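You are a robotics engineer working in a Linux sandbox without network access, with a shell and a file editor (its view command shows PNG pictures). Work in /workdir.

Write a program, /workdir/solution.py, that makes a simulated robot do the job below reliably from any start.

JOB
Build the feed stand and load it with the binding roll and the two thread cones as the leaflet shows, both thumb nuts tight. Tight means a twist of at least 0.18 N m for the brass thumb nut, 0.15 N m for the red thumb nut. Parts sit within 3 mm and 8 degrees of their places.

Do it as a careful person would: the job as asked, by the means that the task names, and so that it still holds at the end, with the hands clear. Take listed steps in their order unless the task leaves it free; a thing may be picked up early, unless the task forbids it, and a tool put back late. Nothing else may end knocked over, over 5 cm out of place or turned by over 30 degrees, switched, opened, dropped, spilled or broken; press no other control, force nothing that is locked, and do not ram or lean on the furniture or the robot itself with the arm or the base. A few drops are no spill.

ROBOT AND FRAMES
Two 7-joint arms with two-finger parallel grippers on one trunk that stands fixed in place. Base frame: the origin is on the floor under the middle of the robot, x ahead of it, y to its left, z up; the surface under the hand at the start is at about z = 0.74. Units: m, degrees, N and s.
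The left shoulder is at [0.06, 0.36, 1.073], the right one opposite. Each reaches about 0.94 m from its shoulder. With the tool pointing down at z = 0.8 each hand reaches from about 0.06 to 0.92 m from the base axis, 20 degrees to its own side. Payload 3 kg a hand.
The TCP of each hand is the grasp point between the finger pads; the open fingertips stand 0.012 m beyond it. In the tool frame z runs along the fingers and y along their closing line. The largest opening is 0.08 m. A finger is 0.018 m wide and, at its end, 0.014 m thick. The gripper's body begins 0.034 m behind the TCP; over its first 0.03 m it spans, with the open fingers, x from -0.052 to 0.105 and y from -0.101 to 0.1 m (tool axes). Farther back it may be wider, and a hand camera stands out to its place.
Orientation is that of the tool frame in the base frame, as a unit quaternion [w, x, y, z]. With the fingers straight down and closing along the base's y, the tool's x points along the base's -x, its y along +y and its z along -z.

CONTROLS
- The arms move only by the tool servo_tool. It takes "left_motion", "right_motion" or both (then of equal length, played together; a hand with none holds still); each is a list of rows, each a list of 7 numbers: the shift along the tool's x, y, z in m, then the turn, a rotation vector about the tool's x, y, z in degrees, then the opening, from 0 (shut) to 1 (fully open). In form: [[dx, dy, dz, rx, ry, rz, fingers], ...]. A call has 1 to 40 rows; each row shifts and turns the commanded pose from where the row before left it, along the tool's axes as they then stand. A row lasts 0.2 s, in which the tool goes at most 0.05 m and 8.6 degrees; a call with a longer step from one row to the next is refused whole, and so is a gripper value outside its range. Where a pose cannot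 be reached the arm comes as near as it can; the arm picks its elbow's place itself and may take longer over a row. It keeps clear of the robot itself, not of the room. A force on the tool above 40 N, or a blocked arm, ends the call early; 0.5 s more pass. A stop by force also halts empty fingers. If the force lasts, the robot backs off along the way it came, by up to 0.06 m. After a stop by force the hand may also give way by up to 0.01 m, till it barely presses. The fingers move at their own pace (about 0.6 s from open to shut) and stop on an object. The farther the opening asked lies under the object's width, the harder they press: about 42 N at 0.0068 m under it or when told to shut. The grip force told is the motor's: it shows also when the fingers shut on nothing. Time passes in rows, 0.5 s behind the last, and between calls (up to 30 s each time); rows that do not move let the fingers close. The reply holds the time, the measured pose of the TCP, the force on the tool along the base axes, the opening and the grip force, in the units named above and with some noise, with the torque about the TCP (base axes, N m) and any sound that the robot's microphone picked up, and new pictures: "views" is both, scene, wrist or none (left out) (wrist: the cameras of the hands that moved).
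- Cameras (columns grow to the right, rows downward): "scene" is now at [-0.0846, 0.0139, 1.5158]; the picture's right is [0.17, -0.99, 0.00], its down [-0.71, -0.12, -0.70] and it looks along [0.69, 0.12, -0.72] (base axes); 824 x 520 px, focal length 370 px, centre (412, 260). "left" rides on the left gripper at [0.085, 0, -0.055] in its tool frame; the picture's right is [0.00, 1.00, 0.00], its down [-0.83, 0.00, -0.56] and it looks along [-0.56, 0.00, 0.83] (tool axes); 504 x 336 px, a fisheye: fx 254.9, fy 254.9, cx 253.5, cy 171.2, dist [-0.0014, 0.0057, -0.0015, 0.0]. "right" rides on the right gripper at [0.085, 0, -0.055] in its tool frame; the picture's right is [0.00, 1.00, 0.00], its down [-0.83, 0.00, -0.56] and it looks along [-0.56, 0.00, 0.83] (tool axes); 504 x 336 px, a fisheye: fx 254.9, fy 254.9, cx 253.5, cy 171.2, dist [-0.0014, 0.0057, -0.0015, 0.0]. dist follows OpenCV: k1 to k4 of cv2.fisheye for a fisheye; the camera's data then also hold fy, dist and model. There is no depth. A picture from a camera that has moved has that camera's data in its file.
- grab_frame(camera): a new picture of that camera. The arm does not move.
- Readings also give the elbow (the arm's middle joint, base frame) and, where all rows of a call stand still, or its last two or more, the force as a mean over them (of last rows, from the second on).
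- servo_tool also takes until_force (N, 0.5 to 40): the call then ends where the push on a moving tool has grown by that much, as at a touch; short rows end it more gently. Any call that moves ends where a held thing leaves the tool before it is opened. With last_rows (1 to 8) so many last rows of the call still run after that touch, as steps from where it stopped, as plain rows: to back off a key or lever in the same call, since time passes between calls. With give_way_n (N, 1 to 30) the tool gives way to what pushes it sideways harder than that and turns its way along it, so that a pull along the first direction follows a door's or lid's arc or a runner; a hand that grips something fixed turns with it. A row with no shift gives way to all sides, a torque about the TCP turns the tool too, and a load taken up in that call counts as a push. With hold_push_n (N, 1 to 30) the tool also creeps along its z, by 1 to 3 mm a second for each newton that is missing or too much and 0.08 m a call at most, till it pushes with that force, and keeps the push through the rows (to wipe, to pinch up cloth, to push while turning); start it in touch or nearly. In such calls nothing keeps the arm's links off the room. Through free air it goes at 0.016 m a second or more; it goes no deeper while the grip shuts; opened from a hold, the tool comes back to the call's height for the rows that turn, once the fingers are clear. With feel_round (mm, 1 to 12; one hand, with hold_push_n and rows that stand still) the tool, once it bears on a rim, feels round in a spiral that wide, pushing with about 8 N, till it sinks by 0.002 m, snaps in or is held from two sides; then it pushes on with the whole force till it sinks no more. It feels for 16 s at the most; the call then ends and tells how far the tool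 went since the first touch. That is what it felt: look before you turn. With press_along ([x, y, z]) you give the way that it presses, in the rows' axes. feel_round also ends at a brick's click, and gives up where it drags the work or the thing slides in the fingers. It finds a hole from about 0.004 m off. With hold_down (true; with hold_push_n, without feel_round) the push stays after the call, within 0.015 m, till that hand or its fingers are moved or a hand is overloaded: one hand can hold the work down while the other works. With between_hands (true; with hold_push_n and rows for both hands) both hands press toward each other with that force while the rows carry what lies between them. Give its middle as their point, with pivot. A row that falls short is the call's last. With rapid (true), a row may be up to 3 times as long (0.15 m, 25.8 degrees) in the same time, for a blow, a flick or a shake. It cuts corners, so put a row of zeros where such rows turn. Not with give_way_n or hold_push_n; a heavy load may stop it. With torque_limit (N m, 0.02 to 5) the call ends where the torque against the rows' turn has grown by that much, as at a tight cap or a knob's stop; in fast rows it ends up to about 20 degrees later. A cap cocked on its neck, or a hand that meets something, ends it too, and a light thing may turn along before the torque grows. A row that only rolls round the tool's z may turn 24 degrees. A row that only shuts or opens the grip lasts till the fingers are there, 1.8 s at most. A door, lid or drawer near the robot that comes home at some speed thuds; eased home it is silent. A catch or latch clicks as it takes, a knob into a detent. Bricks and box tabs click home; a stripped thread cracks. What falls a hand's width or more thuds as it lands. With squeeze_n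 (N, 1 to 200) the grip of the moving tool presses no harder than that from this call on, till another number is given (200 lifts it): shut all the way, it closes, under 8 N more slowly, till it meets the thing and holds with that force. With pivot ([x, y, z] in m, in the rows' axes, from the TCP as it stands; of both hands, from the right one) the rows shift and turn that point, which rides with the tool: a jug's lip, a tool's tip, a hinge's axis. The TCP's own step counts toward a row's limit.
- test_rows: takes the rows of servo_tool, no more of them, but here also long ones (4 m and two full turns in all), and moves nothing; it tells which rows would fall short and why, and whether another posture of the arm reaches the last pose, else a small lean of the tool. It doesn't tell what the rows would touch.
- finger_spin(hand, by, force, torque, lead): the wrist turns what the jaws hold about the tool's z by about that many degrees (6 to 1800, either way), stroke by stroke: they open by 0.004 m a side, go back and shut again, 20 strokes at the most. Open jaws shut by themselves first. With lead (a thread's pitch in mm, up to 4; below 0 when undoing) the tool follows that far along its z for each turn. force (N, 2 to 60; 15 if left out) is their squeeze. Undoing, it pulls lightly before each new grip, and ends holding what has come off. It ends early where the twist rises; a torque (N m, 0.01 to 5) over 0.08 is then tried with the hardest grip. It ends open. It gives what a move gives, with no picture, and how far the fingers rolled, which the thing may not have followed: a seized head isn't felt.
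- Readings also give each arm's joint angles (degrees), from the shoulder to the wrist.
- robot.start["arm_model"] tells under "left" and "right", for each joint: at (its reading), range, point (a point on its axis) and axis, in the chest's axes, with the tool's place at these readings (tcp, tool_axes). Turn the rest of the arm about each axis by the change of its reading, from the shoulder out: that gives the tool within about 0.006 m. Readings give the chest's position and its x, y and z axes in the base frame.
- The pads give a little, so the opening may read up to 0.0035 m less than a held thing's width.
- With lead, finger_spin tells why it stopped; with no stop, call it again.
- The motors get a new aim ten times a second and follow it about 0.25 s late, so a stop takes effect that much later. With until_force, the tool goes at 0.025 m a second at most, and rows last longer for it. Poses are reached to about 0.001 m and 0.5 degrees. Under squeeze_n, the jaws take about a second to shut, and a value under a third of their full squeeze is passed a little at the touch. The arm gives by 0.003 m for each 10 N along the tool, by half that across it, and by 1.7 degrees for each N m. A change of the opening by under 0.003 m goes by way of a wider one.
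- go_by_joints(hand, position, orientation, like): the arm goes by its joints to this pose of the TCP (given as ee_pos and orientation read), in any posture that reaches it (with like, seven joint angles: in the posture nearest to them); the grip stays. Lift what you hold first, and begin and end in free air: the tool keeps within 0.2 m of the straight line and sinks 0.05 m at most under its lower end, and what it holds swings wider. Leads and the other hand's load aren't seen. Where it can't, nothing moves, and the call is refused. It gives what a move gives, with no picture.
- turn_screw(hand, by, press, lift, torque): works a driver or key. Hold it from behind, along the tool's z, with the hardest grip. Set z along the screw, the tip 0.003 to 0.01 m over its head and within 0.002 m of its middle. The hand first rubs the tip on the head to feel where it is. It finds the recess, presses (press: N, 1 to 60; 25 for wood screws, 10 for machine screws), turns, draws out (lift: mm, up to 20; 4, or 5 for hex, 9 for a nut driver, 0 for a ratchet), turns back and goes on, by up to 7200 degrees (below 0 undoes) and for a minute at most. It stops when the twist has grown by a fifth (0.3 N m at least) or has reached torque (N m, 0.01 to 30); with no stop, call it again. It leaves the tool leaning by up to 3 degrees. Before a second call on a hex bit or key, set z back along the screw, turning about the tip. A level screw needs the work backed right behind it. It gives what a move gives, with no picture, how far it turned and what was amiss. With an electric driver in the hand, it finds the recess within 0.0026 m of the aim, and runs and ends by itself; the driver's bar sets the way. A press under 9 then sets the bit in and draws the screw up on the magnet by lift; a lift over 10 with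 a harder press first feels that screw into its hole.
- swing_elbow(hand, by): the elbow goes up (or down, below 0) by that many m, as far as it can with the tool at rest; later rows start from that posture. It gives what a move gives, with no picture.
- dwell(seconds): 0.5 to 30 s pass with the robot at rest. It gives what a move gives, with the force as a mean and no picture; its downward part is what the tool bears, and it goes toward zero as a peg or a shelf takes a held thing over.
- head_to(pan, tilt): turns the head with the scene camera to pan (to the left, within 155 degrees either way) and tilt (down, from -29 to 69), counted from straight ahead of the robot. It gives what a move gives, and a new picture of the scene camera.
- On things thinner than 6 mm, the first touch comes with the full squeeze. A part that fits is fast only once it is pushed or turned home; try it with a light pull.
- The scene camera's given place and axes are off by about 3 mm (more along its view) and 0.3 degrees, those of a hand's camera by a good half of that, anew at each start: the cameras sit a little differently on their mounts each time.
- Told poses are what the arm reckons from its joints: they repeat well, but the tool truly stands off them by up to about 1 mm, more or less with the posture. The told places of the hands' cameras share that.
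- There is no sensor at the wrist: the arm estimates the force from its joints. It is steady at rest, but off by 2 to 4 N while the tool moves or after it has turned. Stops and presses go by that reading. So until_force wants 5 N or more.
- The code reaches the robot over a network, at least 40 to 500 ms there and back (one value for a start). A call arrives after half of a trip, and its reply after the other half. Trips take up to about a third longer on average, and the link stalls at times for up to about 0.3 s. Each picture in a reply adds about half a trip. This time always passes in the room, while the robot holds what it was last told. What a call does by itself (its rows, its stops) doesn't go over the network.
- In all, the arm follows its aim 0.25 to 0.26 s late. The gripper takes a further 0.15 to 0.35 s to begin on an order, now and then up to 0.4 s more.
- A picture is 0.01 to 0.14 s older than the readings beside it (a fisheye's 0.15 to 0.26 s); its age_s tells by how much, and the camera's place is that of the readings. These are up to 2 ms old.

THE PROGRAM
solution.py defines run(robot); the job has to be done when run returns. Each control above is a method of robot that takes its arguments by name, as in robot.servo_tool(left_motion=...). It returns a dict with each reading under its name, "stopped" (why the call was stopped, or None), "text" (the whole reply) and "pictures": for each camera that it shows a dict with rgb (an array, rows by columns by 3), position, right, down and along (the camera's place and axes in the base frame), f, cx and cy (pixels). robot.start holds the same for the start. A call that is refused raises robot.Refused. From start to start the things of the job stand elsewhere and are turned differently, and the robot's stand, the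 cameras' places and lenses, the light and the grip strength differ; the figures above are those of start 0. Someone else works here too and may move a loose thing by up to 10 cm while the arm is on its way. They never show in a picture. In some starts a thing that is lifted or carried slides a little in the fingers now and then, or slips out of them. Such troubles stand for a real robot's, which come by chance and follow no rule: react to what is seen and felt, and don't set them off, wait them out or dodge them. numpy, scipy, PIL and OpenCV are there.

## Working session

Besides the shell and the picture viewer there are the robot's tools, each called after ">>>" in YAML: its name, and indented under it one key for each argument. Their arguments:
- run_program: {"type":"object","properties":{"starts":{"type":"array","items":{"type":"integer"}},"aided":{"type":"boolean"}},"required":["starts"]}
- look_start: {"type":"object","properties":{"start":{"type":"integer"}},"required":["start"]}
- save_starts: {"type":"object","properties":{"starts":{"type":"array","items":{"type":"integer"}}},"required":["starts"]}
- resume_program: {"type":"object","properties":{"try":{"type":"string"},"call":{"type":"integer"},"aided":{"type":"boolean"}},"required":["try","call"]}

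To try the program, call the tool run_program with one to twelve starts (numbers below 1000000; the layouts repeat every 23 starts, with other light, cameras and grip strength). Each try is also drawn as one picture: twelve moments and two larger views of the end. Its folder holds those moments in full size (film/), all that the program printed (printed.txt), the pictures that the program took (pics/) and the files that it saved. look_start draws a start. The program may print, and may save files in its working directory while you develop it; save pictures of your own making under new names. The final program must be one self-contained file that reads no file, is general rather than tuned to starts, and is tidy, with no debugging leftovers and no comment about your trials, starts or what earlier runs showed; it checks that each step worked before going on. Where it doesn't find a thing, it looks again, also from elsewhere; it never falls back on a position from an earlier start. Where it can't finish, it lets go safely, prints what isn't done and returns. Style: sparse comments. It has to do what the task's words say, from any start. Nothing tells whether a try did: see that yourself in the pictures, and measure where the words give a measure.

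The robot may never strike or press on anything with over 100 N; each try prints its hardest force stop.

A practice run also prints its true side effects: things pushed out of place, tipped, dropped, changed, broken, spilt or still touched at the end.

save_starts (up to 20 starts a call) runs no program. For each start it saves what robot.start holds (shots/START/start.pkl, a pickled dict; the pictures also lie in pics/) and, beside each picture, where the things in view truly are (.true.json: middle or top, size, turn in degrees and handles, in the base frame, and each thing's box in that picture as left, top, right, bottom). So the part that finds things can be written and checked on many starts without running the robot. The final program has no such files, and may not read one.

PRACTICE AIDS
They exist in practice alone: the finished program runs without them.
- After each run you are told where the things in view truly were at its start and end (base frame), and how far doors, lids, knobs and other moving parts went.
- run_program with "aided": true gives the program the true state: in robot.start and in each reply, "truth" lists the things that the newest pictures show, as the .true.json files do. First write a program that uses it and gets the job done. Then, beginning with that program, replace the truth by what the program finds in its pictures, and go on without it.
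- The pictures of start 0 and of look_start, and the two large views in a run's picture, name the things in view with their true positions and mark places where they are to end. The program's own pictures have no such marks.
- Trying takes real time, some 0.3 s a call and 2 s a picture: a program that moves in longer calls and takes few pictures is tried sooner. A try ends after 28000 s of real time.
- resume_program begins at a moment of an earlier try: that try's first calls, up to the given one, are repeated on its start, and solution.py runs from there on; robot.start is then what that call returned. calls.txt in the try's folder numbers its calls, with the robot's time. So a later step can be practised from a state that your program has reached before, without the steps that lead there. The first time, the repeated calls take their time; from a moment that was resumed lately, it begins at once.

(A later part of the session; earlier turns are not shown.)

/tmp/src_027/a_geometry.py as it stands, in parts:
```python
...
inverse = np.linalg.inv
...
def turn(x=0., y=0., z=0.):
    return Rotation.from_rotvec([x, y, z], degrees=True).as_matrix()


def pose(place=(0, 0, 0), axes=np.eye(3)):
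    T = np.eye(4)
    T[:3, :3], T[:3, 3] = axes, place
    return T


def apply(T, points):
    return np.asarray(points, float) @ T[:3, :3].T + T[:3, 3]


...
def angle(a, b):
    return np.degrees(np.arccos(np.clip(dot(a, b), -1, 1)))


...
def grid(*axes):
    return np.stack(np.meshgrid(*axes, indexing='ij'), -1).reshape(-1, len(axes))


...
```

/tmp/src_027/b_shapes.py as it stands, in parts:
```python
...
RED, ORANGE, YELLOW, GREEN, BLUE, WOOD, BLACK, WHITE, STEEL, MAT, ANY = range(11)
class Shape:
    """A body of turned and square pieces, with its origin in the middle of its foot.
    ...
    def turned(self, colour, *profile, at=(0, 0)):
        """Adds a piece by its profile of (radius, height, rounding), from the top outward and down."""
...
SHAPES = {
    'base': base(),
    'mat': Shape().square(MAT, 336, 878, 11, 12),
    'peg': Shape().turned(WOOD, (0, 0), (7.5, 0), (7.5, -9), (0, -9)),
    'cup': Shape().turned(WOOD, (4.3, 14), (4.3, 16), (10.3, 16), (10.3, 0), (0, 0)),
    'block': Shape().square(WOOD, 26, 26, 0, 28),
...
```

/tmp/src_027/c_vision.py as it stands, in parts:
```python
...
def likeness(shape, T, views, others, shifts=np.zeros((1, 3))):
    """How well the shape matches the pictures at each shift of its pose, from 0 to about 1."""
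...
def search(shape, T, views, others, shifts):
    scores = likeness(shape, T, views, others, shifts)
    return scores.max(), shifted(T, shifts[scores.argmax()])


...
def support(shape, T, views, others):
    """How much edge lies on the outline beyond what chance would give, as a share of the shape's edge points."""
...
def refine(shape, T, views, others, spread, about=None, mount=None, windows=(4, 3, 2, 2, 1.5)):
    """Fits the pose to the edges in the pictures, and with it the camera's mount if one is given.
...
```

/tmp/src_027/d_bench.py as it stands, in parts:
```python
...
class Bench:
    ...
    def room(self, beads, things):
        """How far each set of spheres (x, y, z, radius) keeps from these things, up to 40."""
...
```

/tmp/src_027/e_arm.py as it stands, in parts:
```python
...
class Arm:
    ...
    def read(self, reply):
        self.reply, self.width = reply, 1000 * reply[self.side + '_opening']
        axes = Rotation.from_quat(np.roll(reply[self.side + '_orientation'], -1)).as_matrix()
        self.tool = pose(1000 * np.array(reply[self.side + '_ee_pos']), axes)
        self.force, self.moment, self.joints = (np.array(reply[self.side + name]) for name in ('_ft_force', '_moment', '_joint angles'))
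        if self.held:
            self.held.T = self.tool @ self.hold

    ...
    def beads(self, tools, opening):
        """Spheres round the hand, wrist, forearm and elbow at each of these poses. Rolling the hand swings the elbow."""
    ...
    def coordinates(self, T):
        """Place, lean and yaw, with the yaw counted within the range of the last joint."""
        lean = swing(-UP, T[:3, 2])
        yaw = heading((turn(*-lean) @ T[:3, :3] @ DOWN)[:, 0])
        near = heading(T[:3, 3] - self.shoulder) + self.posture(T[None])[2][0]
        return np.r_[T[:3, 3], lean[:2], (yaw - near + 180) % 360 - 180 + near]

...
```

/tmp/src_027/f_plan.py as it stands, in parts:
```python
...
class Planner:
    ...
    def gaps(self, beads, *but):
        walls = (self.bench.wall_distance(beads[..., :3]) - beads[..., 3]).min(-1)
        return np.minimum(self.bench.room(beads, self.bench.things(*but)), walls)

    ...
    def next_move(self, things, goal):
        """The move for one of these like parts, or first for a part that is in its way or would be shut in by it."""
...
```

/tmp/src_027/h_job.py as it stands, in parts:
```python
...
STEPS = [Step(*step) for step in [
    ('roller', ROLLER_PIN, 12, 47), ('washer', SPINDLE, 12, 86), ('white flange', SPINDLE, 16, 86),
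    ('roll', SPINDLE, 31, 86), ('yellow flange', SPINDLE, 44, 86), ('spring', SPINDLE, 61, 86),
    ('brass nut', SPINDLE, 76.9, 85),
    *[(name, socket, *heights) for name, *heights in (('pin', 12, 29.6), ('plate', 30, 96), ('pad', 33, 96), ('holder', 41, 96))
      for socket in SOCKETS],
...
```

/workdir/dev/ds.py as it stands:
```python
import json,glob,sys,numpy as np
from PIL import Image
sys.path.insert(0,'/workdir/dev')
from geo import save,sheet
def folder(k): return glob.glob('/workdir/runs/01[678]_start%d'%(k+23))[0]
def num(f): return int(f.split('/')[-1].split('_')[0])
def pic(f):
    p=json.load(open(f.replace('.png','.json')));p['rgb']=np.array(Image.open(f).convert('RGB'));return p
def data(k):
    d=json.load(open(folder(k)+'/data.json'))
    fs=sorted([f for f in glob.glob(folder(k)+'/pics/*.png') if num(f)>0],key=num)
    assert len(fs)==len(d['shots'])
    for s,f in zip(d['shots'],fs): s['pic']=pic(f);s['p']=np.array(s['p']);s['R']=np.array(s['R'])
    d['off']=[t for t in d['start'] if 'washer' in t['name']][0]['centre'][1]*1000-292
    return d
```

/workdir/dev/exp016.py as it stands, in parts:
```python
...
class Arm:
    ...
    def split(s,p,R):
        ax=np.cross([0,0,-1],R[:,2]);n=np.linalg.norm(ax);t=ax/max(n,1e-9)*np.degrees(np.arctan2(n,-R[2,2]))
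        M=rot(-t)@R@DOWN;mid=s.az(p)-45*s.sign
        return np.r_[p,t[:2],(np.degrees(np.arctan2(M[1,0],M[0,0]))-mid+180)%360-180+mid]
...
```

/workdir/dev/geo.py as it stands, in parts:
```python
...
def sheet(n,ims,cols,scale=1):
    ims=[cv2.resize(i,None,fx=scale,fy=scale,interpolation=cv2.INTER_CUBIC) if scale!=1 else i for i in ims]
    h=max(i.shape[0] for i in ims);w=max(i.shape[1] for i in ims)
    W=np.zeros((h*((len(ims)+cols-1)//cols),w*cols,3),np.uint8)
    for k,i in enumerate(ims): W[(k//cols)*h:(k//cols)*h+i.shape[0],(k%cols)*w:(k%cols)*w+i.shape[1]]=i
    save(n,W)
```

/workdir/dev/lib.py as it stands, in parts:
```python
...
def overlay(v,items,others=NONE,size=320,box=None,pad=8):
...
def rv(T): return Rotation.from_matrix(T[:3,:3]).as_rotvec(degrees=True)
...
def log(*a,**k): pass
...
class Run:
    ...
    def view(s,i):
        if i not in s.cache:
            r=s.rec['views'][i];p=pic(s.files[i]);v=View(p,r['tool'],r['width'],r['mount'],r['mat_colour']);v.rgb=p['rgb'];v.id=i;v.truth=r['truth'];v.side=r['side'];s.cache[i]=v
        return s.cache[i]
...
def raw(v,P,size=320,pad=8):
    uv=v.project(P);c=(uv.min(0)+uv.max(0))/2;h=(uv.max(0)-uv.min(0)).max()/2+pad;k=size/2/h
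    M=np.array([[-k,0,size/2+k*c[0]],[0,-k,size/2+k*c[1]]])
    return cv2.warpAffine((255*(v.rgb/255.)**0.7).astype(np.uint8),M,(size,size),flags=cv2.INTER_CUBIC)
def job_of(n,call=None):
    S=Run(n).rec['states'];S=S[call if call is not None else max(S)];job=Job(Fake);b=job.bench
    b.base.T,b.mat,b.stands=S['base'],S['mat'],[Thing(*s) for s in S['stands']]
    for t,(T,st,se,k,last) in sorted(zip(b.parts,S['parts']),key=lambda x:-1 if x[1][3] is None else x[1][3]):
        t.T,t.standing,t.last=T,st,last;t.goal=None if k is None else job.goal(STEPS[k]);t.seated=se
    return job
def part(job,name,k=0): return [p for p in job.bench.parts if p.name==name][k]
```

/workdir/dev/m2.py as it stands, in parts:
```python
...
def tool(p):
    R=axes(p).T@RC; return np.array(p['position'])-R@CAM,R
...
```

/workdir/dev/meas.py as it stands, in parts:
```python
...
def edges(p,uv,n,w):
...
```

```bash
cd /workdir/dev && cat > t70.py <<'EOF'
"""all recorded holds: firm against slid, by support and likeness"""
from lib import *
ims=[]
for d in sorted(glob.glob('/workdir/runs/02[347]_*')):
    n=os.path.basename(d).replace('start','')
    try: r=Run(n)
    except Exception as e: print(n,e);continue
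    for f in r.fits:
        if f['kind']=='hold':
            s,b=f['scores']
            if b>1.8*max(s,0)+0.045:
                v=r.view(f['views'][-1]);sh=SHAPES[f['name']]
                L=[likeness(sh,f[k],[v],f['others'])[0] for k in ('T','slid')]
                print(len(ims)//3,n,f['call'],f['name'],np.round([s,b],2),np.round(L,2),np.round(rv(inverse(f['T'])@f['slid']),0))
                box=np.vstack([apply(f[k],sh.edges[:,:3]) for k in ('T','slid')])
                ims+=[raw(v,box,260),overlay(v,[(sh,f['T'])],f['others'],260,box),overlay(v,[(sh,f['slid'])],f['others'],260,box)]
sheet('show',ims[:48],6)
EOF
OMP_NUM_THREADS=1 python t70.py 2>&1 | head -50
```

```text
0 023_16 356 holder [-0.01  0.07] [0.41 0.59] [ 0. 24. -0.]
1 023_16 361 holder [-0.02  0.07] [0.37 0.44] [0. 3. 0.]
2 023_2 335 holder [-0.03  0.1 ] [0.35 0.43] [-0. 25.  0.]
3 023_2 340 holder [-0.04  0.1 ] [0.08 0.35] [-0.  2. -0.]
4 024_13 421 red nut [-0.02  0.05] [0.64 0.75] [-9.  5.  0.]
5 024_15 514 red nut [-0.02  0.05] [0.52 0.6 ] [-19.  -0.   0.]
6 024_18 100 roll [0.01 0.3 ] [0.52 0.85] [ 0. -0.  0.]
7 024_2 421 red nut [0.   0.07] [0.62 0.75] [-10.   2.  -0.]
8 027_55 336 holder [0.01 0.07] [0.39 0.49] [ 0. 24. -0.]
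9 027_63 322 holder [-0.03  0.07] [0.37 0.53] [ 0. 27.  0.]
10 027_63 361 holder [0.   0.07] [0.33 0.53] [ 0. 26.  0.]
11 027_66 34 roller [0.01 0.09] [0.37 0.65] [-0.  3.  0.]
12 027_66 102 yellow flange [0.01 0.16] [0.55 0.8 ] [-0.  0. -0.]
```

View /workdir/pics/show.png

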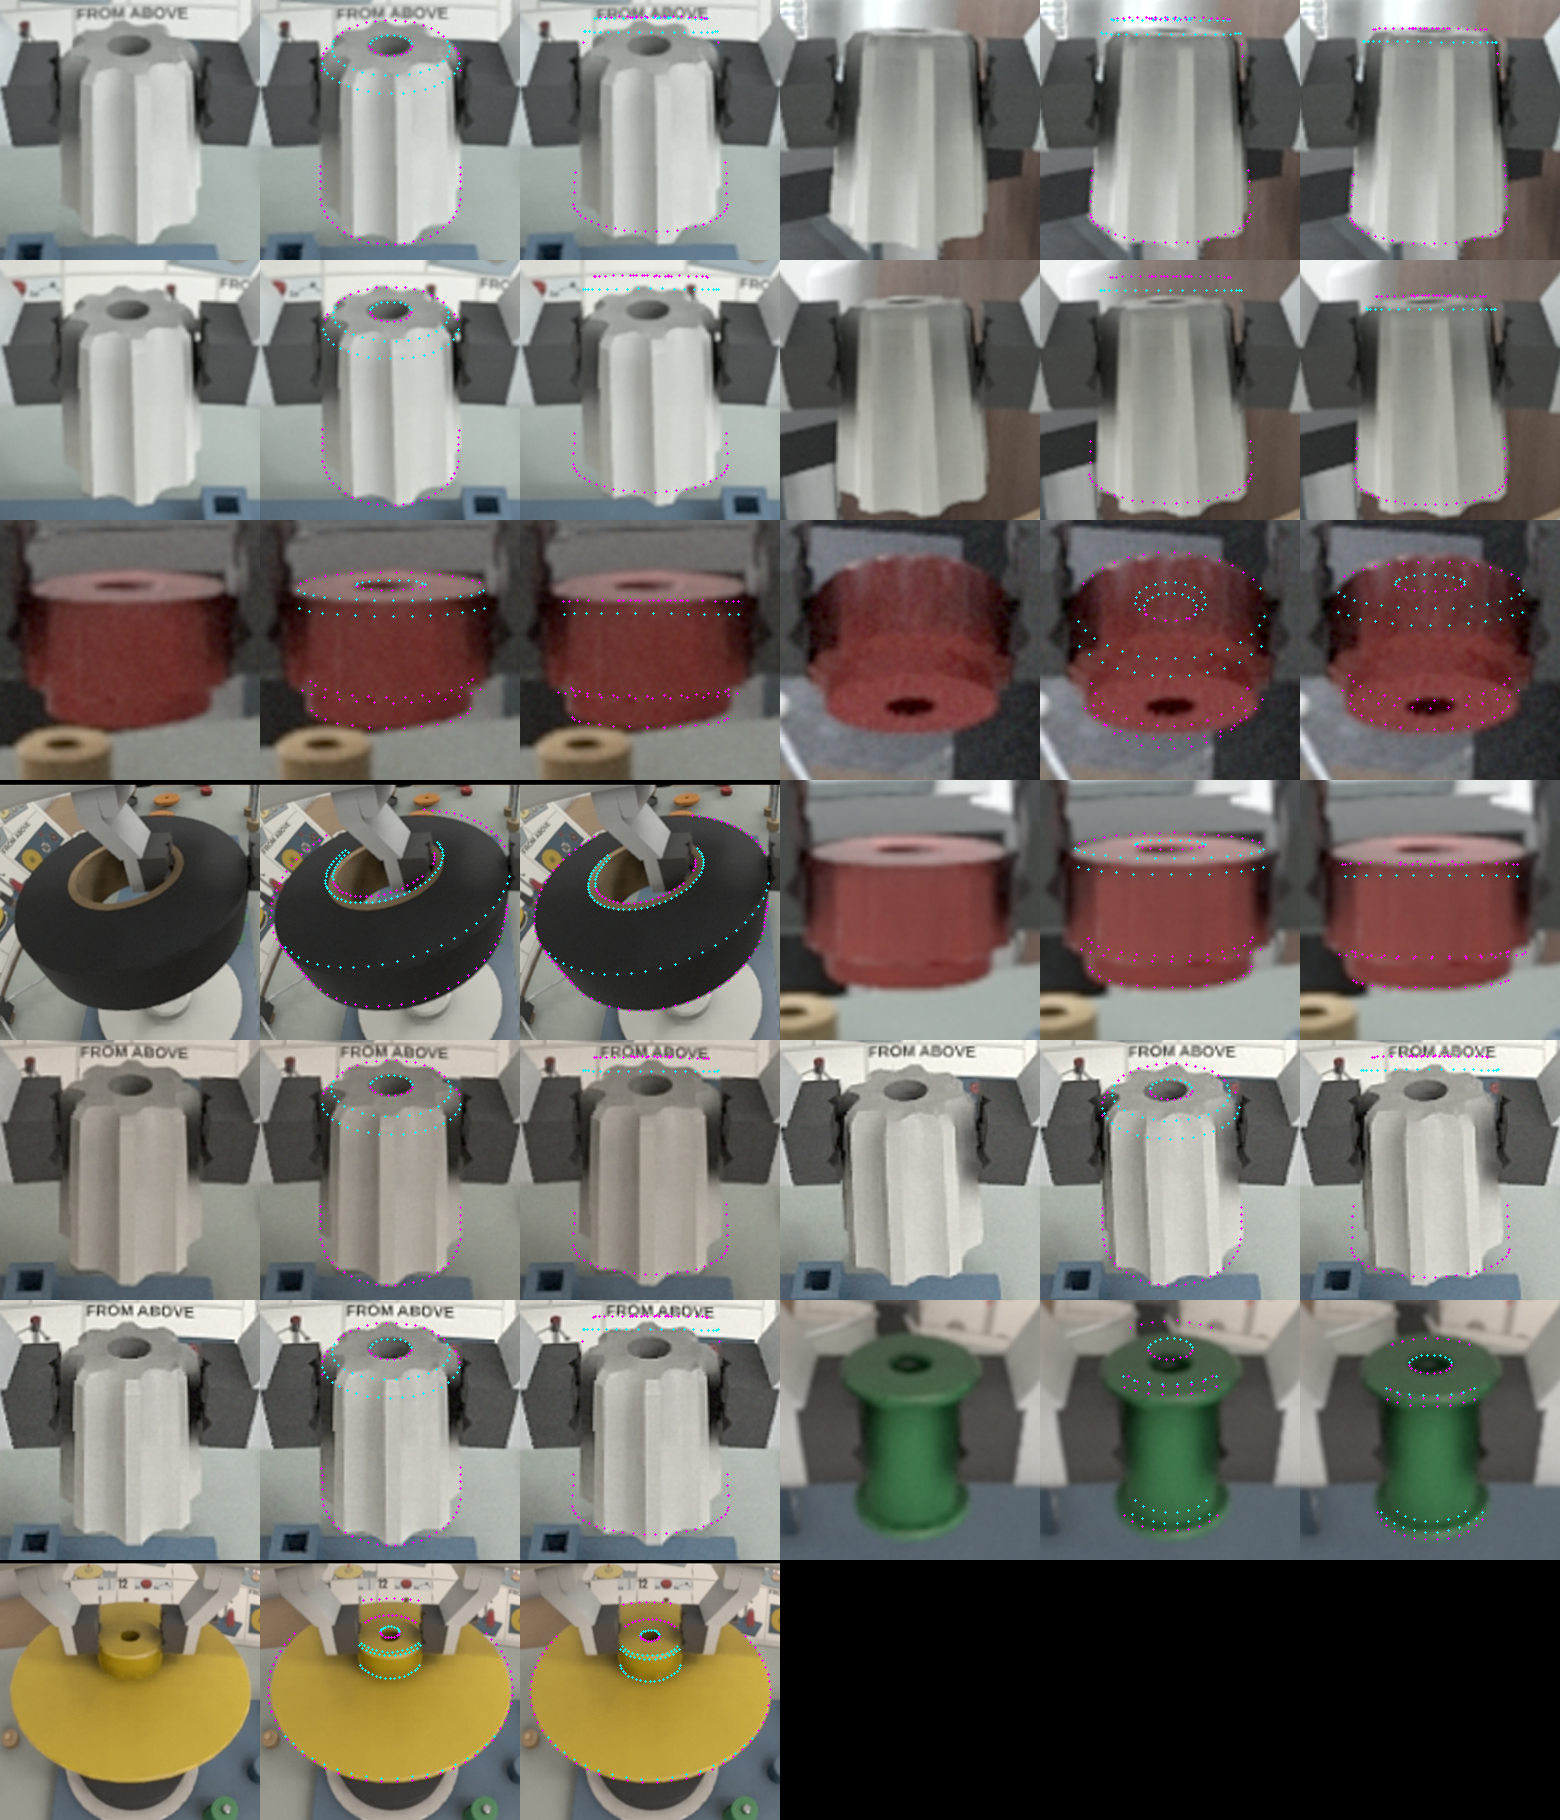

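```bash
cd /workdir/dev && cat > t71.py <<'EOF'
"""holds: false slides when unmoved, and recovery from a supposed slide. t71.py names variant"""
from lib import *
import lib
names=sys.argv[1].split(',');var=sys.argv[2]
PEN=float(sys.argv[3])
if 'h' in var:
    s=SHAPES['holder'];e=s.edges;r=np.hypot(*e[:,:2].T)
    s.edges=np.vstack([e]+[e[(r<5)&(e[:,2]>40)]]*2)
if 'k' in var:
    SHAPES['holder']=s=Shape().turned(WHITE,(4.1,38),(4.1,40.5),(12.9,40.5,1.5),(17.4,0),(4.1,0),(4.1,2));e=s.edges;r=np.hypot(*e[:,:2].T)
    s.edges=np.vstack([e]+[e[(r<5)&(e[:,2]>40)]]*2)
def hold(shape,tool,H,views,others):
    firm,_=refine(shape,tool@H,views,others,[0.6,0.3,0.6,0.3,0.7,0.3],tool,windows=(3,2,1.5,1.5))
    shifts,fits=grid(np.arange(-6.,7),[0],np.arange(-6.,14))@tool[:3,:3].T,[]
    for a in (0,-3,3,-6,6,-10,10,-15,15,-21,21,-28,28):
        _,T=search(shape,tool@pose(axes=turn(y=a))@H,views,others,shifts)
        T,_=refine(shape,T,views,others,[1.5,0.4,2,0.5,3,0.5],tool,windows=(4,3,2,1.5))
        fits.append((support(shape,T,views,others)-PEN*angle(T[:3,2],firm[:3,2]),T))
    steady=support(shape,firm,views,others);best,slid=max(fits,key=first)
    return (slid if best>1.8*max(steady,0)+0.06 else firm),steady,best
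R={}
for d in sorted(glob.glob('/workdir/runs/02[47]_*')):
    r=Run(os.path.basename(d).replace('start',''));last=None
    for f in r.fits:
        if f['kind']=='inspect': last=f
        if f['kind']=='hold' and f['name'] in names and last is not None:
            last=None;v=r.view(f['views'][-1]);sh=SHAPES[f['name']];H=inverse(v.tool)@f['before']
            T0,s,b=hold(sh,v.tool,H,[v],f['others']);row=[s,b]
            for P in (pose((0,0,-4)),pose((1,0,-3),turn(y=8))):
                T,_,_=hold(sh,v.tool,P@H,[v],f['others']);row.append(np.linalg.norm(T[:3,3]-f['T'][:3,3]))
            R.setdefault(f['name'],[]).append(row)
for n,a in R.items():
    a=np.array(a);m=a[:,1]-1.8*np.maximum(a[:,0],0)
    print(n,len(a),'steady',np.round(np.percentile(a[:,0],[0,10,50]),2),'margin',np.round(np.sort(m)[-4:],2),'recovered',(a[:,2]<1.5).mean().round(2),(a[:,3]<1.5).mean().round(2))
EOF
(OMP_NUM_THREADS=1 timeout 560 python t71.py holder - 0.002 2>&1 | head -5) & (OMP_NUM_THREADS=1 timeout 560 python t71.py holder h 0.002 2>&1 | sed 's/^/h /' | head -5;  OMP_NUM_THREADS=1 timeout 560 python t71.py holder k 0.002 2>&1 | sed 's/^/k /' | head -5); wait
```

```text
holder 49 steady [-0.06 -0.03  0.04] margin [0.01 0.02 0.02 0.03] recovered 0.06 0.1
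h holder 49 steady [-0.07 -0.01  0.04] margin [0.04 0.06 0.06 0.07] recovered 0.14 0.2
k holder 49 steady [-0.07 -0.02  0.05] margin [0.05 0.1  0.11 0.11] recovered 0.16 0.1
```

```bash
cd /workdir/dev && python - <<'EOF'
s=open('t71.py').read()
s=s.replace("def hold(","""if 'a' in var:
    s=SHAPES['holder'];e=s.edges;r=np.hypot(*e[:,:2].T);e[r<5,13]=ANY
    s.edges=np.vstack([e]+[e[(r<5)&(e[:,2]>40)]]*int(var[-1]))
def hold(""")
open('t71.py','w').write(s)
EOF
(OMP_NUM_THREADS=1 timeout 560 python t71.py holder a0 0.002 2>&1 | head -5) & (OMP_NUM_THREADS=1 timeout 560 python t71.py holder a1 0.002 2>&1 | sed 's/^/a1 /' | head -5;  OMP_NUM_THREADS=1 timeout 560 python t71.py holder a2 0.002 2>&1 | sed 's/^/a2 /' | head -5); wait
```

```text
holder 49 steady [-0.06  0.    0.07] margin [-0.01  0.01  0.03  0.07] recovered 0.33 0.35
a1 holder 49 steady [-0.05  0.04  0.12] margin [-0.   -0.    0.02  0.02] recovered 0.67 0.57
a2 holder 49 steady [-0.04  0.06  0.15] margin [-0.03  0.04  0.04  0.05] recovered 0.65 0.59
```

```bash
cd /workdir/dev && (OMP_NUM_THREADS=1 timeout 2000 python t71.py 'red nut,brass nut,mast,pin,red cone,black cone,guide,spring' - 0.002 > t71.out 2>&1 &) ; cat > t72.py <<'EOF'
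from lib import *
np.set_printoptions(precision=1,suppress=True,linewidth=200)
job=job_of('027_63',389);r=Run('027_63');m=part(job,'mast');A=job.arms[1]
print(m.T,m.standing)
for c,side,goal,tool,F,w,j,opt,el in r.rec['moves']:
    if c in (390,391,397,398,400,405,407,412,419):
        for T in (tool,goal):
            be=A.beads(T[None],w);g=job.bench.room(be[0][:,None],[m]);print(c,'top in tool',apply(inverse(T),apply(m.T,[0,0,180])),'gap',g.min().round(1),g.argmin(),len(g), 'all',job.planner.gaps(be,part(job,'black cone')))
p=job.planner.next_move([part(job,'black cone')],job.goal(STEPS[15]));print(p.cost,p.tool,A.coordinates(p.tool))
EOF
OMP_NUM_THREADS=1 python t72.py 2>&1 | head -40
```

```text
[[   1.    -0.     0.   844.7]
 [   0.     1.    -0.  -337.5]
 [  -0.     0.     1.   752.7]
 [   0.     0.     0.     1. ]] True
390 top in tool [ 75.8  28.2 -28.7] gap 17.4 159 178 all [17.4]
390 top in tool [ 75.7  28.5 -27.9] gap 18.2 159 178 all [18.2]
391 top in tool [ 25.2 -62.1 -86.5] gap 9.0 128 178 all [9.]
391 top in tool [  17.5  -62.2 -101.8] gap 4.7 128 178 all [4.7]
397 top in tool [-45.7 -53.7 -65.6] gap 12.8 129 178 all [12.8]
397 top in tool [-45.6 -53.3 -65. ] gap 12.7 129 178 all [12.7]
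398 top in tool [ 25.1 -63.3 -86.4] gap 9.4 126 178 all [9.4]
398 top in tool [  15.9  -61.8 -102.6] gap 3.3 128 178 all [3.3]
400 top in tool [ 31.7 -60.6 -68.8] gap 12.3 114 178 all [12.3]
400 top in tool [ 41.3 -61.5 -51.7] gap 16.8 114 178 all [16.8]
405 top in tool [ 24.4 -61.9 -86.5] gap 8.3 128 178 all [8.3]
405 top in tool [  14.9  -59.6 -103.4] gap 1.8 128 178 all [1.8]
407 top in tool [ 35.1 -61.9 -66.1] gap 13.8 114 178 all [13.8]
407 top in tool [ 40.7 -60.6 -51.9] gap 16.3 114 178 all [16.3]
412 top in tool [ 25.1 -59.5 -86.6] gap 8.0 128 178 all [8.]
412 top in tool [  17.   -59.6 -102.7] gap 3.5 128 178 all [3.5]
419 top in tool [ 24.8 -61.7 -86.5] gap 8.5 128 178 all [8.5]
419 top in tool [  15.6  -59.7 -102.7] gap 2.3 128 178 all [2.3]
5.305969920523386 [[  -0.8    0.3    0.4  922.3]
 [   0.3    0.9   -0.2 -301. ]
 [  -0.4   -0.    -0.9  820.6]
 [   0.     0.     0.     1. ]] [ 922.3 -301.   820.6   -9.   -24.4  -20. ]
```

```bash
cd /workdir && grep -n "TROUBLE" runs/027_start{51,56,66}/log.txt | cut -c1-150; awk '/PLAN mast/{p=1} p' runs/027_start51/log.txt | head -48 | cut -c1-170; grep -l next_move dev/*.py
```

```text
runs/027_start51/log.txt:235: 388  1002 TROUBLE the mast would not go to its place
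runs/027_start56/log.txt:47:  62   198 TROUBLE the white flange slipped out of the fingers
runs/027_start56/log.txt:206: 345   837 TROUBLE the black cone slipped out of the fingers
runs/027_start56/log.txt:222: 369   909 TROUBLE the fingers met something at the red cone
runs/027_start66/log.txt:129: 226   554 TROUBLE the pin slipped out of the fingers
runs/027_start66/log.txt:133: 236   584 TROUBLE no clear way for the left arm
runs/027_start66/log.txt:253: 413   970 TROUBLE the guide slipped out of the fingers
 359   935 PLAN mast mast right cost 0.8 pitch 9 from [845.0, -338.0, 752.0] 
 360   938   inspect mast [-0.5, -1.4, -0.2] [-0.5, 0.0, 0.7] score 0.73 share 0.73 
 361   942   inspect mast [-0.3, 0.1, 0.2] [0.1, 0.1, 0.2] score 0.82 share 0.82 
 364   948   grip w 11.9 (12.0) F [-1.0, 0.1, 0.5] 23.1
 366   954   hold firm [1.8, 0.8, -0.1] [-0.2, 0.6, 0.1] slid [-1.6, 0.9, -1.2] [-0.2, 0.1, 0.1] [0.2, 0.23]  
 366   954   host base [-0.3, -0.1, 0.3] [-0.0, 0.0, 0.1] share 0.88 at [693.8, 60.9, 751.6] t0.0
 368   959   entry left 6.4 F [0.4, 0.4, 0.4] z 952.2 stop
 369   961   hold firm [1.1, -0.5, -0.1] [0.1, 0.4, -0.0] slid [-2.8, -0.8, -1.2] [0.3, -0.3, -0.1] [0.19, 0.24]  
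 369   961   host base [0.3, 0.0, 0.1] [-0.0, -0.0, -0.1] share 0.89 at [694.0, 61.0, 751.8] t0.0
 371   966   entry left 6.1 F [-0.9, -0.9, 0.2] z 952.2 stop
 373   970   entry left 6.2 F [-0.3, 0.1, -0.7] z 952.3 stop
 375   974   entry left 6.1 F [0.3, -0.4, 2.0] z 952.2 stop
 377   978   entry left 6.3 F [-0.1, 0.5, 0.3] z 952.4 stop
 379   982   entry left 6.1 F [0.8, 0.0, 0.1] z 952.1 stop
 380   984   hold firm [1.9, 0.2, -0.4] [-0.1, 0.7, 0.0] slid [2.0, 0.0, 0.4] [0.0, 2.9, -0.0] [0.19, 0.25]  
 380   984   host base [-0.3, 0.2, 0.1] [-0.0, -0.0, 0.0] share 0.92 at [693.7, 61.2, 751.8] t0.0
 382   989   entry left 6.1 F [0.1, -0.6, 0.9] z 952.2 stop
 384   993   entry left 6.2 F [0.5, 0.1, 0.5] z 952.3 stop
 386   997   entry left 6.2 F [-0.2, 1.2, -0.1] z 952.2 stop
 388  1002   entry left 6.3 F [0.3, 0.3, 0.2] z 952.4 stop
 388  1002 TROUBLE the mast would not go to its place
 390  1005   hold firm [-1.5, -0.2, 0.3] [0.0, -0.5, -0.0] slid [-5.3, -0.5, -1.3] [0.3, 0.2, -0.1] [0.15, 0.21]  
 392  1009   touch left 2.5 F [-0.2, -0.1, 4.2] z 910.4 
 395  1014   inspect mast [5.5, -0.4, -0.3] [-0.0, -0.9, 0.1] score 0.62 share 0.62 
 397  1018 PLAN mast mast right cost 1.7 pitch 17 from [820.0, -10.0, 752.0] 
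 398  1022   inspect mast [2.8, 4.9, 0.1] [0.7, 0.4, 0.3] score 0.44 share 0.44 
 399  1025   inspect mast [-2.4, -4.7, 0.1] [-0.8, 0.4, 0.1] score 0.62 share 0.62 
 402  1031   grip w 11.9 (12.0) F [0.2, 0.0, 0.5] 22.4
 404  1036   hold firm [-0.3, -0.2, 0.6] [0.1, -0.1, -0.0] slid [4.6, -0.2, -2.2] [0.1, 3.5, -0.0] [0.24, 0.24]  
 404  1036   host base [0.3, -0.2, -0.0] [0.0, 0.0, -0.0] share 0.86 at [694.0, 61.0, 751.8] t0.1
 406  1040   entry left 0.3 F [-0.2, -0.7, -0.4] z 946.5 
 408  1044   down left 0.5 F [-0.3, -0.7, -0.2] z 921.8 
 411  1049   onpost mast [-0.1, 0.0, -0.5] t0.2 score 0.72 share 0.79 
 411  1049 PLAN guide guide left cost 1.8 pitch 17 from [863.0, 182.0, 763.0] 
 414  1059   inspect guide [0.2, 0.5, 0.1] [0.6, -0.8, -0.1] score 0.74 share 0.14 
 415  1062   inspect guide [-0.1, -0.2, 0.4] [-0.3, -0.8, 0.1] score 0.75 share 0.11 
 418  1068   grip w 19.4 (20.0) F [1.7, -0.8, 0.6] 22.8
 420  1073   hold firm [0.3, 0.0, 0.1] [-0.0, -0.0, -0.0] slid [2.7, 0.0, -1.5] [-0.0, -0.3, 0.0] [0.06, 0.1]  
 420  1073   host base [-0.1, 0.2, 0.6] [-0.0, 0.0, -0.0] share 0.65 at [693.9, 61.1, 752.4] t0.1
 420  1073   host mast [-1.4, 0.4, -0.0] [-0.1, -0.5, -0.0] share 0.78 at [740.0, -10.0, 763.9] t0.4
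 422  1078   entry left 0.8 F [-0.8, 0.2, -1.2] z 948.1 
 424  1081   down left 2.3 F [-0.2, 0.1, 5.4] z 936.8 
 427  1087   onpost guide [0.3, -0.5, -0.2] t0.2 score 0.62 share 0.64 
 427  1087 PLAN red nut red nut right cost 1.5 pitch 0 from [599.0, -386.0, 746.0] 
 429  1096   inspect red nut [-0.3, -0.6, 0.4] [-1.0, 1.8, 1.0] score 0.87 share 0.20 
 430  1100   inspect red nut [-0.1, -0.1, 0.1] [0.0, 0.2, 0.1] score 0.92 share 0.21 
 433  1105   grip w 25.2 (25.0) F [-0.1, -1.0, -0.6] 17.6
 435  1112   hold firm [-0.1, 0.1, -0.2] [0.0, -0.1, -0.0] slid [0.6, 0.1, -0.7] [0.0, 0.4, 0.0] [0.09, 0.09]  
dev/t19.py
dev/t72.py
```

```bash
cd /workdir/dev && cat > t73.py <<'EOF'
"""the mast's foot in the hold pictures: raw, prior, firm"""
from lib import *
ims=[];sh=SHAPES['mast']
for a in sys.argv[1:]:
    n,calls=a.split(':');r=Run(n)
    for f in r.fits:
        if f['kind']=='hold' and f['name']=='mast' and (not calls or str(f['call']) in calls):
            v=r.view(f['views'][-1]);box=apply(f['before'],grid([-10,10],[-10,10],[-5,25]))
            ims+=[raw(v,box,260,4),overlay(v,[(sh,f['before'])],f['others'],260,box,4),overlay(v,[(sh,f['T'])],f['others'],260,box,4)]
            print(n,f['call'])
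sheet('show',ims[:36],6)
EOF
OMP_NUM_THREADS=1 python t73.py 027_51: 027_47: 027_52: 027_54: 027_55: 027_56: 027_57: 027_60: | tr '\n' ' '; cd ..; for d in runs/02[47]_*; do echo -n "$d: "; awk '/PLAN mast/{p=1} /PLAN guide/{p=0} p && /entry|hold/' $d/log.txt | awk '{if($3=="hold")printf "h%s%s%s ",$5,$6,$7; else printf "e%s ",$5}'; echo; done | cut -c6-200
```

```text
027_51 366 027_51 369 027_51 380 027_51 390 027_51 404 027_47 367 027_52 367 027_54 388 027_55 380 027_56 395 027_57 376 027_60 386 027_60 389 024_start0: h[0.5,-0.6,0.0] e0.6 
024_start12: h[0.4,0.2,-0.2] e0.8 
024_start13: h[-1.4,0.4,0.1] e0.8 
024_start15: h[-0.5,-0.0,-0.0] e1.2 
024_start18: h[-0.1,-0.1,-0.0] e0.3 
024_start2: h[0.4,0.1,-0.4] e0.9 
024_start21: h[1.4,0.2,0.4] e5.8 h[0.1,-0.3,0.2] e1.3 
024_start3: h[1.2,0.3,-0.9] e6.0 h[1.1,0.1,-0.3] e6.0 e5.8 e1.0 
024_start4: 
024_start7: h[0.0,0.5,0.6] e0.8 
027_start47: h[-0.6,0.4,0.4] e0.5 
027_start51: h[1.8,0.8,-0.1] e6.4 h[1.1,-0.5,-0.1] e6.1 e6.2 e6.1 e6.3 e6.1 h[1.9,0.2,-0.4] e6.1 e6.2 e6.2 e6.3 h[-1.5,-0.2,0.3] h[-0.3,-0.2,0.6] e0.3 
027_start52: h[-0.1,0.5,0.1] e1.3 
027_start54: h[-2.0,0.6,0.3] e1.2 
027_start55: h[0.8,0.1,0.0] e0.5 
027_start56: h[-1.0,0.0,0.1] e0.8 
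027_start57: h[-1.7,0.8,-0.1] e0.5 
027_start60: h[1.1,0.4,0.2] e6.6 h[-1.7,-0.2,0.4] e0.5 
027_start62: h[-0.3,-0.1,0.5] 
027_start63: h[1.0,-0.6,-0.2] e0.3 
027_start65: h[0.4,0.5,-0.0] e1.0 
027_start66: h[0.0,0.1,-0.2] e1.1 
```

View /workdir/pics/show.png

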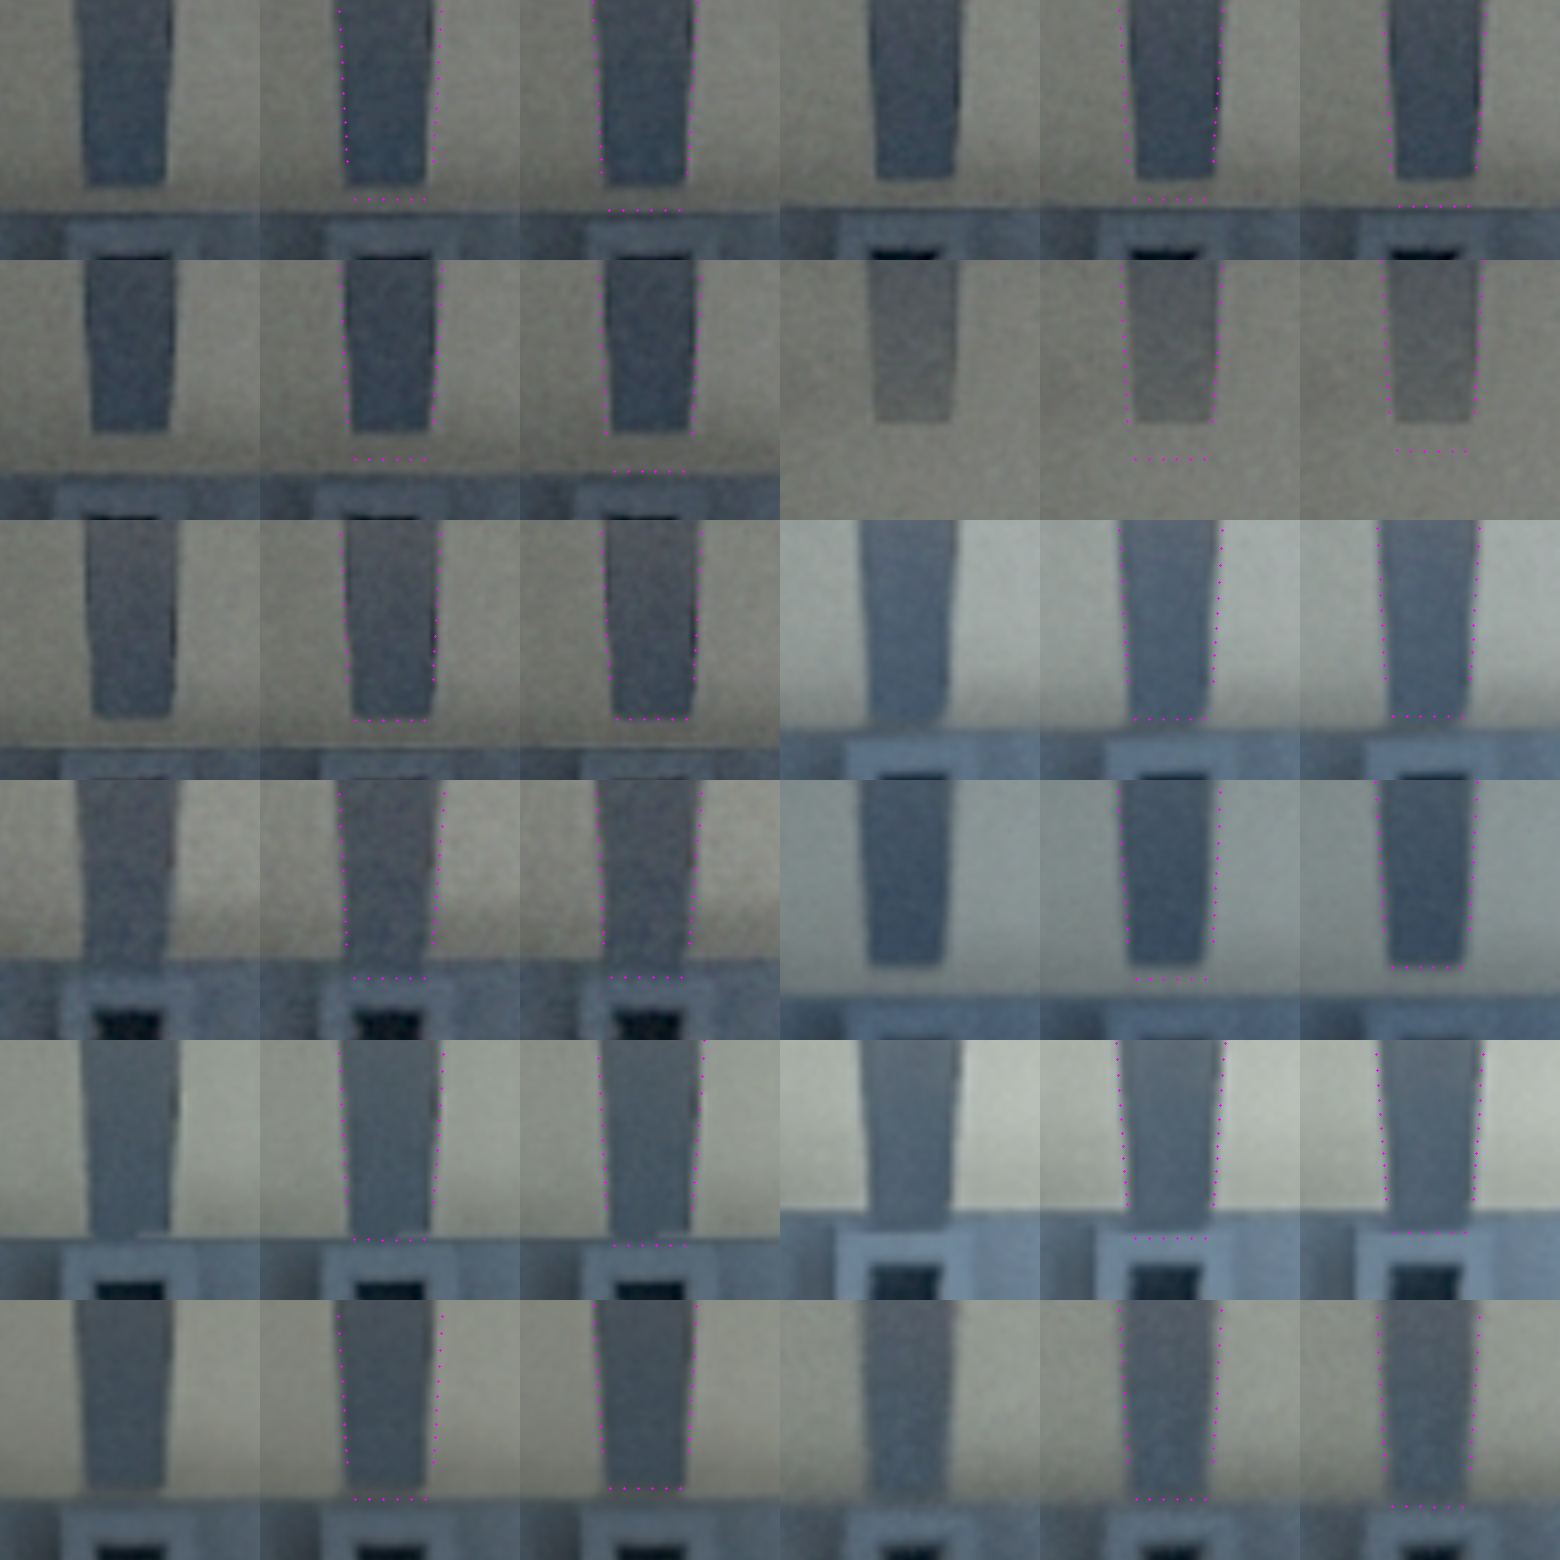

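```bash
cd /workdir/dev && cat t71.out | head; cat > t74.py <<'EOF'
import glob,re,numpy as np
R={}
for f in glob.glob('/workdir/runs/02[2-7]_*/log.txt'):
    L=open(f).read().split('\n');prev=''
    for i,l in enumerate(L):
        m=re.search(r'onpost (.*?) \[.*?, ([-\d.]+)\] t.* score ([-\d.]+) share ([\d.]+)',l)
        if m:
            seek=i+1<len(L) and ('found' in L[i+1] or 'streak' in L[i+1] or 'TROUBLE' in prev or 'gone' in prev)
            R.setdefault(m[1],[[],[]])[int(seek)].append((float(m[3]),float(m[4])))
        prev=l
for n,(a,b) in R.items():
    a=np.array(a);print(n,len(a),'true low',np.sort(a[:,0])[:4],np.sort(a[:,1])[:3],'seek',sorted(b)[::-1][:6])
EOF
python t74.py | cut -c1-220; cat t19.py | head -40
```

```text
roller 34 true low [0.01 0.76 0.78 0.78] [0.   0.55 0.55] seek [(0.11, 0.08), (0.1, 0.09), (0.1, 0.07), (0.1, 0.06)]
washer 33 true low [0.99 0.99 1.   1.  ] [0.68 0.68 0.69] seek [(0.07, 0.07), (0.06, 0.02)]
white flange 33 true low [0.61 0.66 0.67 0.67] [0.52 0.52 0.53] seek [(0.14, 0.06), (0.08, 0.04), (0.07, 0.03), (0.07, 0.03), (0.07, 0.03)]
roll 33 true low [0.8  0.81 0.81 0.81] [0.79 0.83 0.83] seek [(0.09, 0.02), (0.08, 0.02)]
yellow flange 32 true low [0.73 0.74 0.75 0.79] [0.59 0.62 0.64] seek []
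spring 32 true low [0.75 0.81 0.83 0.85] [0.47 0.48 0.5 ] seek []
brass nut 179 true low [0.65 0.67 0.67 0.7 ] [0.41 0.41 0.42] seek [(0.76, 0.64), (0.38, 0.22)]
pin 64 true low [0.42 0.43 0.43 0.44] [0.52 0.52 0.53] seek [(0.22, 0.16)]
plate 64 true low [0.58 0.59 0.61 0.61] [0.43 0.44 0.45] seek []
pad 64 true low [0.83 0.83 0.84 0.85] [0.64 0.68 0.69] seek [(1.06, 0.74), (0.21, 0.06)]
holder 62 true low [0.5  0.52 0.55 0.58] [0.32 0.33 0.34] seek [(0.42, 0.17), (0.34, 0.21), (0.33, 0.24), (0.33, 0.2), (0.29, 0.21), (0.21, 0.11)]
black cone 28 true low [0.76 0.77 0.77 0.77] [0.44 0.45 0.46] seek [(0.29, 0.33), (0.29, 0.26), (0.28, 0.31), (0.28, 0.28), (0.28, 0.26), (0.27, 0.29)]
red cone 28 true low [0.78 0.88 0.89 0.89] [0.4  0.41 0.42] seek [(0.25, 0.26), (0.23, 0.19), (0.19, 0.19)]
mast 27 true low [0.49 0.52 0.52 0.53] [0.59 0.6  0.64] seek [(0.56, 0.62), (0.38, 0.38), (0.32, 0.36), (0.31, 0.29), (0.31, 0.27), (0.31, 0.27)]
guide 25 true low [0.56 0.56 0.57 0.58] [0.51 0.53 0.53] seek [(0.29, 0.18), (0.27, 0.2), (0.27, 0.13), (0.26, 0.2), (0.21, 0.16), (0.21, 0.15)]
red nut 228 true low [0.68 0.71 0.71 0.71] [0.32 0.32 0.35] seek [(0.95, 0.58), (0.89, 0.56), (0.89, 0.55), (0.89, 0.52), (0.89, 0.42), (0.89, 0.42)]
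from lib import *
import time
def goals(b):
    on=lambda at,z,e,kind='post': Goal(b.base,pose((*at,z)),e-z,kind)
    yield 'roller',on(ROLLER_PIN,12,47)
    yield 'washer',on(SPINDLE,12,86)
    yield 'white flange',on(SPINDLE,16,86)
    yield 'roll',on(SPINDLE,31,86,'hub')
    yield 'yellow flange',on(SPINDLE,44,86)
    yield 'spring',on(SPINDLE,61,86)
    yield 'brass nut',on(SPINDLE,78.3,86,'thread')
    for s in SOCKETS: yield 'pin',on(s,12,29.6)
    for n,z in (('plate',30),('pad',33),('holder',41)):
        for s in SOCKETS: yield n,on(s,z,96)
    yield 'black cone',on(SOCKETS[0],41,96)
    yield 'red cone',on(SOCKETS[1],41,96)
    yield 'mast',on(MAST_SOCKET,12,42)
    yield 'guide',on(MAST_SOCKET,161,180)
    yield 'red nut',on(MAST_SOCKET,183,192.5,'thread')
for k in map(int,sys.argv[1:]):
    b=bench_of(k);arms=[Arm(Fake,s) for s in ('left','right')];P=Planner(b,arms);t0=time.time();out=[]
    for name,goal in goals(b):
        for it in range(8):
            cands=[t for t in b.parts if t.name==name and not t.seated]
            plan=P.next_move(cands,goal)
            if not plan.arm:
                pickle.dump((b,goal),open('/tmp/stuck%d.pkl'%k,'wb'))
                out.append('**%s NONE**'%name);t=cands[0];t.T=goal.T;t.seated=True;t.standing=False;break
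            t=plan.thing;c,turns,h=P.placing(plan.arm,t,plan.grip.tool,plan.grip.width,plan.goal)
            pitch=angle(plan.grip.tool[:3,2],-UP)
            if plan.cost>2.5 or plan.goal is not goal or len(sys.argv)==2: out.append('%s:%s%s c%.1f p%d h%d'%(t.name,plan.arm.side[0],'' if plan.goal is goal else '>'+plan.goal.kind+str(plan.goal.T[:2,3].round().astype(int).tolist()),plan.cost,pitch,h))
            if t.standing: b.stands.append(Thing(STANDS[t.name],t.T));t.standing=False
            t.T=plan.goal.T@turns
            if plan.goal is goal:
                t.seated=True
                if name=='roll': t.T=raised(goal.T,-12)
                break
    print(k,'%ds'%(time.time()-t0),' | '.join(out),flush=True)
```

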